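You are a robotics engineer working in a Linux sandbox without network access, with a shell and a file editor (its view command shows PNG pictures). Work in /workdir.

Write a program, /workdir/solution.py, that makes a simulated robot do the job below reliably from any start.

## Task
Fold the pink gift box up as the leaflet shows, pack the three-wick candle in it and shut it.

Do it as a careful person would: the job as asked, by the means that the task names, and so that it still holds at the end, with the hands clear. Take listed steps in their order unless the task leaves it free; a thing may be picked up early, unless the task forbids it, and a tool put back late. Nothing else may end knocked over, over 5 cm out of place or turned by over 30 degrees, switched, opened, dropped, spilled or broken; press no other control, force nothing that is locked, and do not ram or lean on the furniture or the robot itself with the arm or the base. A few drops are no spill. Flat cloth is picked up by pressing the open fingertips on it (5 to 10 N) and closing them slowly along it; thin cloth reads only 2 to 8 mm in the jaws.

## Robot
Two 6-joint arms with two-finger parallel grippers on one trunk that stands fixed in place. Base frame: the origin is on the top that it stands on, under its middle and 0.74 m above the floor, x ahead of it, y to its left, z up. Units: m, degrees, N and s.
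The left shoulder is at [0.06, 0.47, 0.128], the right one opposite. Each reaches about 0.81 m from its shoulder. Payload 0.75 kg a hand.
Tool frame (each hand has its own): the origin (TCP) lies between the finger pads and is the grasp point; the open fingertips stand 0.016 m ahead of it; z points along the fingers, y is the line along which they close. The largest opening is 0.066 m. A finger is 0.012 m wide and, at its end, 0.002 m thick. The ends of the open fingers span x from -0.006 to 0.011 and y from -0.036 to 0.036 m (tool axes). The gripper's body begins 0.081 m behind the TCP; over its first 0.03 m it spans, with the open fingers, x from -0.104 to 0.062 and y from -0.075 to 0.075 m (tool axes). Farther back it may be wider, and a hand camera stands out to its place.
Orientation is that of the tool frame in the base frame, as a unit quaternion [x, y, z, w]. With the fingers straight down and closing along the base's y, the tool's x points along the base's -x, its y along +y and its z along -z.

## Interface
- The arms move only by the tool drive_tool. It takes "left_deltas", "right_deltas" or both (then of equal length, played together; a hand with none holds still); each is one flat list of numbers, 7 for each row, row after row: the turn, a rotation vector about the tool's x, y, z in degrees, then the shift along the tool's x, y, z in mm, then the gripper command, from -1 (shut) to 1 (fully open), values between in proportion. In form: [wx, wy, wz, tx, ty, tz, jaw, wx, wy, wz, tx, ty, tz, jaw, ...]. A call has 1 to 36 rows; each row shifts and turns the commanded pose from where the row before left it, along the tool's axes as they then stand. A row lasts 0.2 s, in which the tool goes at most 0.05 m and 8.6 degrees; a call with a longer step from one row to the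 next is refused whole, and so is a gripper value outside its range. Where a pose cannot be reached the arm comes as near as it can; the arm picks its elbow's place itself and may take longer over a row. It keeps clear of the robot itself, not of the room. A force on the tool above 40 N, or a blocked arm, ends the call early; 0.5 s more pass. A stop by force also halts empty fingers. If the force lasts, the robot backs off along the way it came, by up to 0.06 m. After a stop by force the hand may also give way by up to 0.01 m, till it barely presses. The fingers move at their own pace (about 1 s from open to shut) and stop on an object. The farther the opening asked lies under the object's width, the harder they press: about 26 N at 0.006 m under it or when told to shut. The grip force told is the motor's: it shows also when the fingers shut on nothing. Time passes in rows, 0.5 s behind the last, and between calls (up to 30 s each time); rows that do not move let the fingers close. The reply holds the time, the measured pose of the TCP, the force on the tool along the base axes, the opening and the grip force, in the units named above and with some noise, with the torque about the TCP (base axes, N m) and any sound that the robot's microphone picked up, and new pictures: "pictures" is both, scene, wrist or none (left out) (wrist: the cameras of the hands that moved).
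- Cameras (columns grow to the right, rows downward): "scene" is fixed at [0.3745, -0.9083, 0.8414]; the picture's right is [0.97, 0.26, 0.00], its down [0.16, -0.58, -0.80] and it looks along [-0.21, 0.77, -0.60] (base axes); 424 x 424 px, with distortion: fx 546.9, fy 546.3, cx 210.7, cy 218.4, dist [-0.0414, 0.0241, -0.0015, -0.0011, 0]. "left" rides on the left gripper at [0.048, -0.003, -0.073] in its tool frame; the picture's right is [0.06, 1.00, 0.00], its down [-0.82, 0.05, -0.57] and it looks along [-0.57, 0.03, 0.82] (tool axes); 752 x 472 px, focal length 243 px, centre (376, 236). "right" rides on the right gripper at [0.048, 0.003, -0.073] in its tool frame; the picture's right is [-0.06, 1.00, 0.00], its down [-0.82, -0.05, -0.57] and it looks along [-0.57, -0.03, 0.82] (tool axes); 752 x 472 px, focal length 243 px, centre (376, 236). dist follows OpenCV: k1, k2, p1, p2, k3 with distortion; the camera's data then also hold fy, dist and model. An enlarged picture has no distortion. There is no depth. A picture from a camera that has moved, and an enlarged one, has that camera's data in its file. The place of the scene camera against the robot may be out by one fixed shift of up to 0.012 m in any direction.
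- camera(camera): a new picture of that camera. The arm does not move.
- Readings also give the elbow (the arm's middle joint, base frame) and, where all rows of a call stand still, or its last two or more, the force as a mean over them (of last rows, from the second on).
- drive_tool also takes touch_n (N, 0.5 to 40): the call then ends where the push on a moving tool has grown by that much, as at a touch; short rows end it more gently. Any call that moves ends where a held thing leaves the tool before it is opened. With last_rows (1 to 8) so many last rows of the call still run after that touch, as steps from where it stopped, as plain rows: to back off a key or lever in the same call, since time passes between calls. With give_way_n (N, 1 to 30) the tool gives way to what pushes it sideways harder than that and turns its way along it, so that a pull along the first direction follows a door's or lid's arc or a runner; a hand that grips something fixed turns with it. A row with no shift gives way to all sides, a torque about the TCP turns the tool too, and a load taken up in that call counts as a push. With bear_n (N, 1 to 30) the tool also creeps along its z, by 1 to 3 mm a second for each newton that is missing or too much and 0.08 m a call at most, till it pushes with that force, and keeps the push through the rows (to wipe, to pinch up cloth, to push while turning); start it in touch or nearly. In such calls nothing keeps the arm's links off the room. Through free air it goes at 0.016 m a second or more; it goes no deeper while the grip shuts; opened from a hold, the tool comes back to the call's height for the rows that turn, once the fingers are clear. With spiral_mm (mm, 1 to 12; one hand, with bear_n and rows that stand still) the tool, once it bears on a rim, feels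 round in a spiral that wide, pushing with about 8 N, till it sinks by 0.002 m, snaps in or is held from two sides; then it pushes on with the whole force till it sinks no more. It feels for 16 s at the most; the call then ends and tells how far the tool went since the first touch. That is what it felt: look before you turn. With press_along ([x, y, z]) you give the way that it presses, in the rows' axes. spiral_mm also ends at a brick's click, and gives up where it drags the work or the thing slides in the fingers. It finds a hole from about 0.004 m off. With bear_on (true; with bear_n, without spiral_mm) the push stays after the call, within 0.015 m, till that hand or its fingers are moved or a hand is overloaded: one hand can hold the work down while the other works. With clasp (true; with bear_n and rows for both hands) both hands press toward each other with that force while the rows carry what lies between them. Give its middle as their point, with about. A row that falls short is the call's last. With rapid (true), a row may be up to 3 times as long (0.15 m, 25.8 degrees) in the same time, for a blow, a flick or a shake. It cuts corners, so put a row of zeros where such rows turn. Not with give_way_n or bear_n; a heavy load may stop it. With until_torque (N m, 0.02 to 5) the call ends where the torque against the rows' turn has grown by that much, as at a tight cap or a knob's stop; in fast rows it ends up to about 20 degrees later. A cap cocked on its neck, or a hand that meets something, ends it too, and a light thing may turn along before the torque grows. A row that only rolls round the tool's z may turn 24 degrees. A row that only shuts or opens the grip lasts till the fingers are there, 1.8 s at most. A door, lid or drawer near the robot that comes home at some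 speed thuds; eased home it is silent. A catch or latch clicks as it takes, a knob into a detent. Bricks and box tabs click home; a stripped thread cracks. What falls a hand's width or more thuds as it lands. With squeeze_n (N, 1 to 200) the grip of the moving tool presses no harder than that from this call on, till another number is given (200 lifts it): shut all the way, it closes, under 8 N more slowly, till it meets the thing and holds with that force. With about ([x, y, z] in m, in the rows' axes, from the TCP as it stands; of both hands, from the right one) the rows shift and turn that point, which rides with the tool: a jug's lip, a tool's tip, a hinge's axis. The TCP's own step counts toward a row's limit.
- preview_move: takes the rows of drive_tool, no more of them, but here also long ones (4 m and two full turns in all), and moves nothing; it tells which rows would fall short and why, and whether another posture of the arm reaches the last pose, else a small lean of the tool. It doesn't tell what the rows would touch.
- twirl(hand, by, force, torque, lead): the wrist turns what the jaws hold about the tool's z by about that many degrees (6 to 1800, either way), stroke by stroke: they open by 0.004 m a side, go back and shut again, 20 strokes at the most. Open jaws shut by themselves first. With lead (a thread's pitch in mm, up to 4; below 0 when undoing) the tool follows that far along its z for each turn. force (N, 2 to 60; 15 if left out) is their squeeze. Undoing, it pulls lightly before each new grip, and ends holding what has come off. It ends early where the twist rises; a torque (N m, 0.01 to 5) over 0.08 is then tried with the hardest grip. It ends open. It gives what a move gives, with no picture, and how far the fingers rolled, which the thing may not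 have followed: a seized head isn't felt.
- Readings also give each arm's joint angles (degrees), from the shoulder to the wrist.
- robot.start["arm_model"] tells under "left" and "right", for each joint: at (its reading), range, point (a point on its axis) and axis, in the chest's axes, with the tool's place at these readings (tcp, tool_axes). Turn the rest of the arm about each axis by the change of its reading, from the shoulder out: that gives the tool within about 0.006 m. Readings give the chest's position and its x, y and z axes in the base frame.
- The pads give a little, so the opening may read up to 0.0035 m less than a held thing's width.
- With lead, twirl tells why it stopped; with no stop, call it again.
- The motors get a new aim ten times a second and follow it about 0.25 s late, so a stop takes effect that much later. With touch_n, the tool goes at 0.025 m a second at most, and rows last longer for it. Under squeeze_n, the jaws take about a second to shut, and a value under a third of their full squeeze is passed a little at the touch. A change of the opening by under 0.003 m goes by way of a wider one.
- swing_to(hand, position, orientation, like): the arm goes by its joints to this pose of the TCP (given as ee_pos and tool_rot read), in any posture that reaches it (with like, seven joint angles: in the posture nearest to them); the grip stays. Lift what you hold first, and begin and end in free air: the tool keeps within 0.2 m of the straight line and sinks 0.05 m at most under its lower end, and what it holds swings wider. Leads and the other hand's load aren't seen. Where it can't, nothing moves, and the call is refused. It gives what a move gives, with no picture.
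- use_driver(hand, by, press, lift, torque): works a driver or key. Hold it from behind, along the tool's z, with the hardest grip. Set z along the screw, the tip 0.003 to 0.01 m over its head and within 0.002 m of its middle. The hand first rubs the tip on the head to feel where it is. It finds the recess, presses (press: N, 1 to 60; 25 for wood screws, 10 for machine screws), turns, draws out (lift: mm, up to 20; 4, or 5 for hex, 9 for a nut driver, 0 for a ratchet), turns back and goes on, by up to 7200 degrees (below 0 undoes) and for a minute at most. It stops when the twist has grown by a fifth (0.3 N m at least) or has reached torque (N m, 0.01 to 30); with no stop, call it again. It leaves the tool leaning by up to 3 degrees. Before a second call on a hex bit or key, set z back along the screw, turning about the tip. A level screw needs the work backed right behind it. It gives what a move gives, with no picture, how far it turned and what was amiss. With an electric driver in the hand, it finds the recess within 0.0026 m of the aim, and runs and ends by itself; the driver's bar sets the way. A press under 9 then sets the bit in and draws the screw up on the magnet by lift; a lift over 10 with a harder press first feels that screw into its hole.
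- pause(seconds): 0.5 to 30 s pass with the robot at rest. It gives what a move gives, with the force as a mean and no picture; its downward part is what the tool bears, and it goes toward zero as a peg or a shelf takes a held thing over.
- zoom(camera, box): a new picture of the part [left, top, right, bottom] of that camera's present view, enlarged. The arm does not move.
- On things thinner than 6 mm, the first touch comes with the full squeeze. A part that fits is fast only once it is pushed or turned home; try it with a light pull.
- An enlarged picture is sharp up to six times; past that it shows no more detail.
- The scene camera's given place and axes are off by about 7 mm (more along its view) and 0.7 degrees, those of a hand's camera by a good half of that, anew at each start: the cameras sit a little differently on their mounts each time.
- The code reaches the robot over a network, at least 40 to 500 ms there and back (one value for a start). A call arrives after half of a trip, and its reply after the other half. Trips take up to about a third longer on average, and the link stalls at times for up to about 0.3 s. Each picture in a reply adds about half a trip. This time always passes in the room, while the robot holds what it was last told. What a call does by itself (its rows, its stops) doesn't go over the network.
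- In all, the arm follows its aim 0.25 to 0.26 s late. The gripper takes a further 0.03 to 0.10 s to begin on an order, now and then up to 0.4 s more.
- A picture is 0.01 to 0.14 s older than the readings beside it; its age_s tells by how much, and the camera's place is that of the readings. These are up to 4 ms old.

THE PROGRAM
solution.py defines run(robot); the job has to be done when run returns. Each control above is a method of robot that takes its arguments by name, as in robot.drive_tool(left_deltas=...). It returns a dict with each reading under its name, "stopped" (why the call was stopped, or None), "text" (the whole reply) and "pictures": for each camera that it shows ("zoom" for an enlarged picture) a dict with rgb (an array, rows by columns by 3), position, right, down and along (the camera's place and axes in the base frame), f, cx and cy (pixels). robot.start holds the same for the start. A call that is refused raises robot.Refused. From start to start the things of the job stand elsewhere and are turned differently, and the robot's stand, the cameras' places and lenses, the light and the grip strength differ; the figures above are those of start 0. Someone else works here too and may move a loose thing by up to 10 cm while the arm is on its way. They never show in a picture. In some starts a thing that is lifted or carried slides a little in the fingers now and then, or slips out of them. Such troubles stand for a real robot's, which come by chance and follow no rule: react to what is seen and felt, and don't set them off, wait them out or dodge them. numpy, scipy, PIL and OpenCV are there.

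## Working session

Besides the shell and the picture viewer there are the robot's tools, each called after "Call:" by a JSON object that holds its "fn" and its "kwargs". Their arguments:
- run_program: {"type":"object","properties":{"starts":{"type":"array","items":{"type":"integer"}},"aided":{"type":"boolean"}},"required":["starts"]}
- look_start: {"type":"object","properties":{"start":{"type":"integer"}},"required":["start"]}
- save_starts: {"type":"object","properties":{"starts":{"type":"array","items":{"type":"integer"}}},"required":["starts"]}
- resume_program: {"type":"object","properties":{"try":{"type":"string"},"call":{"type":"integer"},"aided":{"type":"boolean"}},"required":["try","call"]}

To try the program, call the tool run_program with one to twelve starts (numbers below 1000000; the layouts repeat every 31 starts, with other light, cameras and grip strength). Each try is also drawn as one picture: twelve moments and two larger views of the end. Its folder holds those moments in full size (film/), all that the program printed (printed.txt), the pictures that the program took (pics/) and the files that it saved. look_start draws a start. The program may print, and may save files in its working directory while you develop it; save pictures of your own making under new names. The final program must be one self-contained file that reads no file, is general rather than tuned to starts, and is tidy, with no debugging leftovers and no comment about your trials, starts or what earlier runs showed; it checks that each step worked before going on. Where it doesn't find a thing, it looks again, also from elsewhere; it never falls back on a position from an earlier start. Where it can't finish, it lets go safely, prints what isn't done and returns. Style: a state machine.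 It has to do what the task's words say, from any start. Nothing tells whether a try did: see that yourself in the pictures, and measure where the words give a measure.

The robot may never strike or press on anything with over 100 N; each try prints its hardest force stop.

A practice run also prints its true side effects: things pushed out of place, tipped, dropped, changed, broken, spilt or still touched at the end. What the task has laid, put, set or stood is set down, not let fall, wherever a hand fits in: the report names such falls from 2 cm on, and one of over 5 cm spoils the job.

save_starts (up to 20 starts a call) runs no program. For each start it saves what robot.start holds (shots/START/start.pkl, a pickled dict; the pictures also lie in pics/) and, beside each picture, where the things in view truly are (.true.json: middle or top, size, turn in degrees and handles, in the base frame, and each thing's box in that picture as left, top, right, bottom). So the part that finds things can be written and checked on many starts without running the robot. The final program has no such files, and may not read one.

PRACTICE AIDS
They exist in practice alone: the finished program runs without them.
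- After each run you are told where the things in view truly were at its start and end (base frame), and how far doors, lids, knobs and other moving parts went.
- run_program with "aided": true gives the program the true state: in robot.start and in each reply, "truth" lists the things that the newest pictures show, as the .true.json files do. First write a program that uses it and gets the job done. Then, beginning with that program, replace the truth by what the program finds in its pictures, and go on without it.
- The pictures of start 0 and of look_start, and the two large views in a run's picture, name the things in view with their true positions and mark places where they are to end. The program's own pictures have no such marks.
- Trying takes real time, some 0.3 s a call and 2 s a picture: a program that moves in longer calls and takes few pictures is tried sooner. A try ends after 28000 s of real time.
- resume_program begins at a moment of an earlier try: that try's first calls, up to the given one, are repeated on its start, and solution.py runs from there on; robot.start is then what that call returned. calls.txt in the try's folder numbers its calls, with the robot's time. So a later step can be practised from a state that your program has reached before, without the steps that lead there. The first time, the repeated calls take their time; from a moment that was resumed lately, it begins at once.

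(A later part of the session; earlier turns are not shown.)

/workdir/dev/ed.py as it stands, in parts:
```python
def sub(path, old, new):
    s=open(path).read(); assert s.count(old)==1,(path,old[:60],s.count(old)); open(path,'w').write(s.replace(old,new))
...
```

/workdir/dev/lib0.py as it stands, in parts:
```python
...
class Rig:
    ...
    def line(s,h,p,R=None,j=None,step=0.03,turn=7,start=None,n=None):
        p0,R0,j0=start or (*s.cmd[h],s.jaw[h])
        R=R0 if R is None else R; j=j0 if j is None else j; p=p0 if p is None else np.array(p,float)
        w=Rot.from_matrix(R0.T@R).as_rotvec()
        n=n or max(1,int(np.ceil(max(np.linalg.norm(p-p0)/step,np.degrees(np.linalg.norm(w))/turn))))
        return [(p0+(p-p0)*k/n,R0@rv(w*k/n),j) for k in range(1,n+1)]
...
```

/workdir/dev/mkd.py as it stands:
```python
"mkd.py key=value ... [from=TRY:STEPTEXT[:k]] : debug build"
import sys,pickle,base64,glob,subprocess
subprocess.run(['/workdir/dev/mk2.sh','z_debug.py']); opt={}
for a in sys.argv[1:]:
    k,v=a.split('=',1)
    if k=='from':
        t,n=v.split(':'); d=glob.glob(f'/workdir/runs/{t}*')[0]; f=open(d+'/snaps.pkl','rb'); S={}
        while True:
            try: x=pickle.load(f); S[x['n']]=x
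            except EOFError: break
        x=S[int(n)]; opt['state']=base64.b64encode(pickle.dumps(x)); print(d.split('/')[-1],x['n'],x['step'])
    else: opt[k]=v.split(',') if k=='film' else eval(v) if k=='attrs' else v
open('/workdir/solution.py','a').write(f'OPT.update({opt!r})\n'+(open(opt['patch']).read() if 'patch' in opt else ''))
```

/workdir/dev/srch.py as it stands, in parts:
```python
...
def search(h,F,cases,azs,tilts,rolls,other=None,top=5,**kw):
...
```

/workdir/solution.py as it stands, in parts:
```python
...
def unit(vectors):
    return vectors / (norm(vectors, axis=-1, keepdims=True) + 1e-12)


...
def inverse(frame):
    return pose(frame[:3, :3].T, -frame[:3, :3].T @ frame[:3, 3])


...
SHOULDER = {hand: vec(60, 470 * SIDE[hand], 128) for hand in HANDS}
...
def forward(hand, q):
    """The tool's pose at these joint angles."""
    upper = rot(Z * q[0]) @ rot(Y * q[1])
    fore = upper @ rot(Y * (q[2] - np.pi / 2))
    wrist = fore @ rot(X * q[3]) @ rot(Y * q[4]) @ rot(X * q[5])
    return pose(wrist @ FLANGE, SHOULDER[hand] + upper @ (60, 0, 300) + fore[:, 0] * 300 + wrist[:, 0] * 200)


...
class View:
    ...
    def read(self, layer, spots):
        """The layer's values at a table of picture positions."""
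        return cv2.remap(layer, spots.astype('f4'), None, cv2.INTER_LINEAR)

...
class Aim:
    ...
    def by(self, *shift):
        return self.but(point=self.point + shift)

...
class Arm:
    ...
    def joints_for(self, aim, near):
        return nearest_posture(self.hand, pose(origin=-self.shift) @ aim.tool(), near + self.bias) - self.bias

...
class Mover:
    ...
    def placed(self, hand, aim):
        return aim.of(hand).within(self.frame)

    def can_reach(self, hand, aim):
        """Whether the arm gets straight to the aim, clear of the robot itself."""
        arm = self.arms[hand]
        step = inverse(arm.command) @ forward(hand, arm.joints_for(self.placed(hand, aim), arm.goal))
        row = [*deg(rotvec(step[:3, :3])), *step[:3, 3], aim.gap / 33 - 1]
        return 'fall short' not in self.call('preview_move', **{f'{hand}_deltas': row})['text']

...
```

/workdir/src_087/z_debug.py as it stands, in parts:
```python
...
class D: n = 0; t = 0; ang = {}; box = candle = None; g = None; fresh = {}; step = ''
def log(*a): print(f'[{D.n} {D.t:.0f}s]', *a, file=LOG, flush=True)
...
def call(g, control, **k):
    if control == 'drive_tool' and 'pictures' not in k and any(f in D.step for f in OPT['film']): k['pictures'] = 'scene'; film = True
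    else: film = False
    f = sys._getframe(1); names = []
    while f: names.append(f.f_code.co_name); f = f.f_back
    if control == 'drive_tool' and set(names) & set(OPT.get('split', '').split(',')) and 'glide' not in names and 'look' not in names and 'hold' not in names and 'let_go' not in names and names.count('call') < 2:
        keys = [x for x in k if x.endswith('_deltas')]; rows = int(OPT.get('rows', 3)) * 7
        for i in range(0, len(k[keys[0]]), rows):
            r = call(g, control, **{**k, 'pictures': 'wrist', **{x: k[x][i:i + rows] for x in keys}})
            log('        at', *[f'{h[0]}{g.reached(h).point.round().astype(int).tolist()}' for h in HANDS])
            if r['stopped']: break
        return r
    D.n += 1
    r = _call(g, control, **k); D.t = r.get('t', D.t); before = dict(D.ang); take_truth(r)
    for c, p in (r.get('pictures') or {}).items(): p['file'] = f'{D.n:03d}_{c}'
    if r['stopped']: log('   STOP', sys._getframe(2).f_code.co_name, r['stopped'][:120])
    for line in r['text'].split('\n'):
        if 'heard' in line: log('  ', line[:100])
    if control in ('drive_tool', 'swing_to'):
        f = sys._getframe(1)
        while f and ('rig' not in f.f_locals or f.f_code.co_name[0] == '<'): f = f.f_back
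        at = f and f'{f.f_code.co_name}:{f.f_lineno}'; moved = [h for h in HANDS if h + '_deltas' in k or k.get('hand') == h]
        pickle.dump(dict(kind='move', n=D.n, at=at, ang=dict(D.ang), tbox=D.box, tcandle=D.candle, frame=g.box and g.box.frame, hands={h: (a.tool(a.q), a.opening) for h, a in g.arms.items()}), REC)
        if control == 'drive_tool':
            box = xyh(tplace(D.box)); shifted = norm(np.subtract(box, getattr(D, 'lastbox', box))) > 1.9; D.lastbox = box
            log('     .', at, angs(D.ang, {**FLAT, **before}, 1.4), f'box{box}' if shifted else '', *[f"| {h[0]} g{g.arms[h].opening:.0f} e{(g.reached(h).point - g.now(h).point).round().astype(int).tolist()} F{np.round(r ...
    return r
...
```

```bash
cd /workdir && sed 's/  */ /g' runs/090*/log.txt | cut -c1-130 | head -60
```

```text
[35 0s] == push_candle_out
[37 73s] . push_candle_out:1523 | l g66 e[0,0,1] F[-1,-2,6]
[38 74s] . sight_candle:1490 | l g66 e[-1,0,0] F[2,-1,6]
[38 74s] candle got [132.6, 342.2, -73.4] 34 true ([136.0, 343.0, -73.0], 0.017, 0)
[40 78s] . push_candle_out:1530 | l g0 e[3,-1,3] F[5,-8,2]
[41 79s] . push_candle_out:1531 | l g0 e[3,-1,31] F[7,-8,0]
[42 81s] . push_candle_out:1532 | l g0 e[5,-1,35] F[-5,8,-1]
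[43 82s] . push_candle_out:1534 | l g0 e[6,-3,35] F[0,1,-8]
[44 84s] . push_candle_out:1534 | l g0 e[4,-3,35] F[1,0,-8]
[46 90s] . find_candle:1461 | l g66 e[0,2,-3] F[-2,1,-5]
[47 91s] . find_candle:1463 | l g66 e[0,2,-2] F[0,2,-4]
[48 91s] candle got [133.3, 341.4, -73.4] 35 true ([136.0, 343.0, -73.0], 0.017, 0)
[48 91s] == push_candle_out
[50 97s] . push_candle_out:1523 | l g66 e[-1,0,0] F[1,0,6]
[51 98s] . sight_candle:1490 | l g66 e[-2,0,0] F[0,0,6]
[51 98s] candle got [132.5, 342.1, -73.4] 34 true ([136.0, 343.0, -73.0], 0.017, 0)
[53 101s] . push_candle_out:1530 | l g0 e[2,-1,2] F[6,-8,-1]
[54 102s] . push_candle_out:1531 | l g0 e[2,-1,30] F[5,-8,0]
[55 104s] . push_candle_out:1532 | l g0 e[7,-2,35] F[-5,9,-3]
[56 106s] . push_candle_out:1534 | l g0 e[6,-3,35] F[1,0,-8]
[57 107s] . push_candle_out:1534 | l g0 e[3,-4,35] F[0,-1,-8]
[59 113s] . find_candle:1461 | l g66 e[0,2,-2] F[-1,1,-1]
[60 114s] . find_candle:1463 | l g66 e[0,2,-2] F[-1,1,-1]
[61 114s] candle got [133.1, 341.4, -73.4] 35 true ([136.0, 343.0, -73.0], 0.017, 0)
[61 114s] == push_candle_out
[63 120s] . push_candle_out:1523 | l g66 e[0,0,-1] F[1,-1,6]
[64 121s] . sight_candle:1490 | l g66 e[-1,0,-1] F[1,-1,6]
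[64 121s] candle got [132.6, 342.1, -73.3] 34 true ([136.0, 343.0, -73.0], 0.017, 0)
[66 123s] . push_candle_out:1530 | l g6 e[3,-4,5] F[6,-8,0]
[67 125s] . push_candle_out:1531 | l g0 e[3,-3,32] F[2,-4,4]
[68 128s] . push_candle_out:1532 | l g0 e[7,-5,35] F[-4,9,-2]
[69 129s] . push_candle_out:1534 | l g0 e[7,-7,34] F[1,0,-8]
[70 131s] . push_candle_out:1534 | l g0 e[5,-7,36] F[0,-1,-7]
[72 136s] . find_candle:1461 | l g66 e[1,2,-2] F[-2,2,-1]
[73 137s] . find_candle:1463 | l g66 e[1,2,-2] F[-1,2,-2]
[74 137s] candle got [133.3, 341.4, -73.4] 35 true ([136.0, 343.0, -73.0], 0.017, 0)
[74 137s] == push_candle_out
[76 143s] . push_candle_out:1523 | l g66 e[-2,1,-2] F[2,0,6]
[77 144s] . sight_candle:1490 | l g66 e[-2,1,-3] F[-3,3,1]
[77 144s] candle got [132.7, 342.0, -73.3] 34 true ([136.0, 343.0, -73.0], 0.017, 0)
[79 146s] . push_candle_out:1530 | l g0 e[3,1,2] F[7,-8,0]
[80 148s] . push_candle_out:1531 | l g0 e[2,1,30] F[5,-8,0]
[81 150s] . push_candle_out:1532 | l g0 e[8,-2,35] F[-4,8,-2]
[82 152s] . push_candle_out:1534 | l g0 e[8,-3,34] F[0,-1,-7]
[83 153s] . push_candle_out:1534 | l g0 e[6,-5,35] F[0,0,-7]
[85 158s] . find_candle:1461 | l g66 e[1,2,-2] F[-4,4,-5]
[86 159s] . find_candle:1463 | l g66 e[1,2,-2] F[-3,3,-2]
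[87 159s] candle got [133.3, 341.4, -73.4] 35 true ([136.0, 343.0, -73.0], 0.017, 0)
[87 159s] == push_candle_out
[89 165s] . push_candle_out:1523 | l g66 e[-2,1,-2] F[1,-2,6]
[90 166s] . sight_candle:1490 | l g66 e[-1,1,-2] F[2,-3,6]
[90 166s] candle got [132.5, 342.2, -73.4] 34 true ([136.0, 343.0, -73.0], 0.017, 0)
[92 169s] . push_candle_out:1530 | l g9 e[3,-1,4] F[7,-7,-1]
[93 170s] . push_candle_out:1531 | l g0 e[3,-1,32] F[3,-6,1]
[94 173s] . push_candle_out:1532 | l g0 e[9,-4,37] F[-5,7,-1]
[95 174s] . push_candle_out:1534 | l g0 e[9,-7,37] F[0,0,-8]
[96 176s] . push_candle_out:1534 | l g0 e[8,-6,37] F[0,-1,-7]
[98 182s] . find_candle:1461 | l g66 e[2,3,-2] F[-6,6,-5]
[99 183s] . find_candle:1463 | l g66 e[2,3,-2] F[-4,5,-3]
[100 183s] candle got [133.4, 341.5, -73.4] 35 true ([136.0, 343.0, -73.0], 0.017, 0)
```

```bash
cd /workdir && cat > /tmp/e5.py <<'E'
exec(open('/workdir/dev/ed.py').read())
sub(R,'''        """Whether the arm gets straight to the aim, clear of the robot itself."""
        arm = self.arms[hand]
        step = inverse(arm.command) @ forward(hand, arm.joints_for(self.placed(hand, aim), arm.goal))
''','''        """Whether the arm gets straight to the aim, with some room to spare toward its own foot."""
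        arm, aim = self.arms[hand], self.placed(hand, aim)
        aim = aim.by(*MARGIN * unit((SHOULDER[hand] - aim.point) * (1, 1, 0)))
        step = inverse(arm.command) @ forward(hand, arm.joints_for(aim, arm.goal))
''')
sub('/workdir/src/z_debug.py',"        if 'heard' in line: log('  ', line[:100])\n","        if 'heard' in line: log('  ', line[:100])\n        if re.search('short|reach|near as', line) and 'every row' not in line: log('   SHORT', control, line[:300])\n")
E
python3 /tmp/e5.py; python3 dev/mkd.py from=088_start71:35 attrs="{'most_upright':90}" steps=2; cat >> solution.py <<'E'
class M:
    k = 0
    def __mul__(s, v): return (0 if D.steps < 2 else 10) * v
MARGIN = M()
E
```

```text
088_start71 35 draw_candle_out
```

Call:
{"fn": "resume_program", "kwargs": {"try": "088_start71", "call": 35}}

```text
start 71: the program ran to its end; ended at 117 s after 28 calls; force stops 0; side effects: none; picture: runs/091_start71/film.png
truly, at the start (base frame, m): pink gift box middle [0.156, -0.062, 0.002], turned 66.0 degrees; three-wick candle middle [0.136, 0.343, 0.017], turned 17.0 degrees; pink gift box inside top [0.153, -0.061, 0.003], turned 66.0 degrees; pink gift box right front ear middle [0.273, 0.004, 0.002], turned to -0.0 degrees (shut 90.0, open 0.0); pink gift box front wall middle [0.229, -0.095, 0.002], turned to 0.0 degrees (shut 90.0, open 0.0); pink gift box right outer wall middle [0.204, 0.042, 0.002], turned to -0.0 degrees (shut 90.0, open 0.0); pink gift box right wall top middle [0.217, 0.07, 0.002], turned to 0.0 degrees (shut 90.0, open 0.0); pink gift box right inner wall middle [0.229, 0.096, 0.002], turned to 0.0 degrees (shut 90.0, open 0.0); pink gift box left front ear middle [0.184, -0.194, 0.002], turned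 to -0.0 degrees (shut 90.0, open 0.0); pink gift box right back ear middle [0.129, 0.069, 0.002], turned to 0.0 degrees (shut 90.0, open 0.0); pink gift box back wall middle [0.083, -0.029, 0.002], turned to -0.0 degrees (shut 90.0, open 0.0); pink gift box left outer wall middle [0.109, -0.167, 0.002], turned to -0.0 degrees (shut 90.0, open 0.0); pink gift box left wall top middle [0.096, -0.194, 0.002], turned to 0.0 degrees (shut 90.0, open 0.0); pink gift box right lid wing middle [0.05, 0.092, 0.002], turned to 0.0 degrees (shut 90.0, open 0.0); pink gift box left back ear middle [0.039, -0.128, 0.002], turned to 0.0 degrees (shut 90.0, open 0.0); pink gift box left inner wall middle [0.084, -0.221, 0.002], turned to 0.0 degrees (shut 90.0, open 0.0)
truly, at the end (base frame, m): pink gift box middle [0.174, -0.015, 0.002], turned 95.0 degrees; three-wick candle middle [0.137, 0.307, 0.017], turned -5.0 degrees; pink gift box inside top [0.17, -0.015, 0.003], turned 95.0 degrees; pink gift box left inner wall middle [0.19, -0.189, 0.002], turned to -0.0 degrees (shut 90.0, open 0.0); pink gift box left wall top middle [0.187, -0.159, 0.002], turned to 1.1 degrees (shut 90.0, open 0.0); pink gift box left front ear middle [0.263, -0.116, 0.002], turned to 0.2 degrees (shut 90.0, open 0.0); pink gift box left outer wall middle [0.184, -0.13, 0.002], turned to -0.0 degrees (shut 90.0, open 0.0); pink gift box right inner wall middle [0.159, 0.158, 0.002], turned to -0.0 degrees (shut 90.0, open 0.0); pink gift box right wall top middle [0.161, 0.129, 0.002], turned to 1.1 degrees (shut 90.0, open 0.0); pink gift box right outer wall middle [0.164, 0.099, 0.002], turned to -0.0 degrees (shut 90.0, open 0.0); pink gift box left back ear middle [0.105, -0.13, 0.002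], turned to 0.1 degrees (shut 90.0, open 0.0); pink gift box right front ear middle [0.243, 0.1, 0.002], turned to 0.1 degrees (shut 90.0, open 0.0); pink gift box front wall middle [0.254, -0.008, 0.002], turned to 0.2 degrees (shut 90.0, open 0.0); pink gift box right back ear middle [0.086, 0.086, 0.002], turned to 0.1 degrees (shut 90.0, open 0.0); pink gift box back wall middle [0.094, -0.022, 0.002], turned to -0.0 degrees (shut 90.0, open 0.0); pink gift box left lid wing middle [0.023, -0.125, 0.002], turned to 0.2 degrees (shut 90.0, open 0.0)
truly, parts that move: pink gift box right front ear turns from 90 (shut) to 0 (open) degrees: -0 at the start, -0 to 0.1 on the way, 0.1 at the end; pink gift box front wall turns from 90 (shut) to 0 (open) degrees: 0 at the start, 0 to 0.2 on the way, 0.2 at the end; pink gift box right outer wall turns from 90 (shut) to 0 (open) degrees: -0 at the start, -0 to -0 on the way, -0 at the end; pink gift box right wall top turns from 90 (shut) to 0 (open) degrees: 0 at the start, 0 to 1.1 on the way, 1.1 at the end; pink gift box right inner wall turns from 90 (shut) to 0 (open) degrees: 0 at the start, 0 to 0 on the way, -0 at the end; pink gift box left front ear turns from 90 (shut) to 0 (open) degrees: -0 at the start, -0 to 0.2 on the way, 0.2 at the end; pink gift box right back ear turns from 90 (shut) to 0 (open) degrees: 0 at the start, 0 to 0.1 on the way, 0.1 at the end; pink gift box back wall turns from 90 (shut) to 0 (open) degrees: -0 at the start, -0 to -0 on the way, -0 at the end
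```

```bash
cd /workdir && sed 's/  */ /g' runs/091*/log.txt | cut -c1-330 | grep -v "find_candle\|sight_c"| head -40
```

```text
[35 0s] == push_candle_out
[37 73s] . push_candle_out:1524 | l g66 e[0,0,1] F[-1,-2,6]
[38 74s] candle got [132.6, 342.2, -73.4] 34 true None
[40 78s] . push_candle_out:1531 | l g0 e[3,-1,3] F[5,-8,2]
[41 79s] SHORT drive_tool left hand out of reach, approached as far as the arm can: row 1 (row 1: the arm would meet the robot's body; short by 0.01 m and 2.0 degrees)
[41 79s] . push_candle_out:1532 | l g0 e[3,-1,31] F[7,-8,0]
[42 81s] . push_candle_out:1533 | l g0 e[5,-1,35] F[-5,8,-1]
[43 82s] . push_candle_out:1535 | l g0 e[6,-3,35] F[0,1,-8]
[44 84s] . push_candle_out:1535 | l g0 e[4,-4,35] F[1,0,-8]
[48 91s] candle got [133.1, 341.4, -73.4] 35 true None
[48 91s] == push_candle_out
[50 97s] . push_candle_out:1524 | l g66 e[-1,0,0] F[1,0,6]
[51 98s] candle got [132.5, 342.2, -73.3] 34 true None
[52 98s] SHORT preview_move left hand would fall short: row 1 (row 1: the arm would meet the robot's body; short by 0.022 m and 4.0 degrees; no clear posture reaches the last pose from here)
[53 98s] SHORT preview_move left hand would fall short: row 1 (row 1: the arm would meet the robot's body; short by 0.014 m and 3.0 degrees; no clear posture reaches the last pose from here; it does with the tool turned by [11.0, -10.0, -4.0] degrees about the base axes)
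[55 102s] . push_candle_out:1531 | l g0 e[0,0,0] F[1,-3,4]
[56 104s] . push_candle_out:1532 | l g0 e[1,1,1] F[-1,-1,15]
[57 106s] . push_candle_out:1533 | l g0 e[1,1,1] F[-7,10,6]
[58 108s] . push_candle_out:1535 | l g0 e[2,2,2] F[1,1,-8]
[59 109s] . push_candle_out:1535 | l g0 e[1,2,2] F[0,0,-7]
[63 116s] candle got [135.2, 306.1, 84.8] 36 true None
[63 116s] == push_candle_out
[63 116s] PRINT The candle is packed and the box is shut.
[63 116s] finished 
```

```bash
cd /workdir; wc -l src/*.py; ls dev
```

```text
   134 src/a_base.py
   127 src/b_box.py
    89 src/c_track.py
   255 src/c_vision.py
   291 src/d_rig.py
   157 src/e_look.py
   777 src/f_steps.py
   158 src/g_main.py
    17 src/x_prev.py
   120 src/z_debug.py
  2125 total
an.py
c29.py
cal.pkl
clr.py
core.py
crop.py
data.py
dr.sh
dry.py
dry2.py
dry_extra.py
e1.py
e10.py
e11.py
e12.py
e13.py
e14.py
e15.py
e16.py
e17.py
e18.py
e19.py
e2.py
e20.py
e21.py
e22.py
e23.py
e24.py
e3.py
e4.py
e5.py
e6.py
e7.py
e8.py
e9.py
ed.py
ev.py
ev1.pkl
ev1.py
ev2.py
ev3.py
ev4.py
evc0.py
evc1.py
fo.py
geo.py
lg.sh
lib0.py
mk.sh
mk2.sh
mkd.py
mont.py
mot.py
mv.py
p_reach.py
p_tuck.py
qc.py
rect.py
rs.py
s_tuck.py
sm.py
srch.py
st.py
state.py
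t.py
t2.py
tr.sh
v0.py
```

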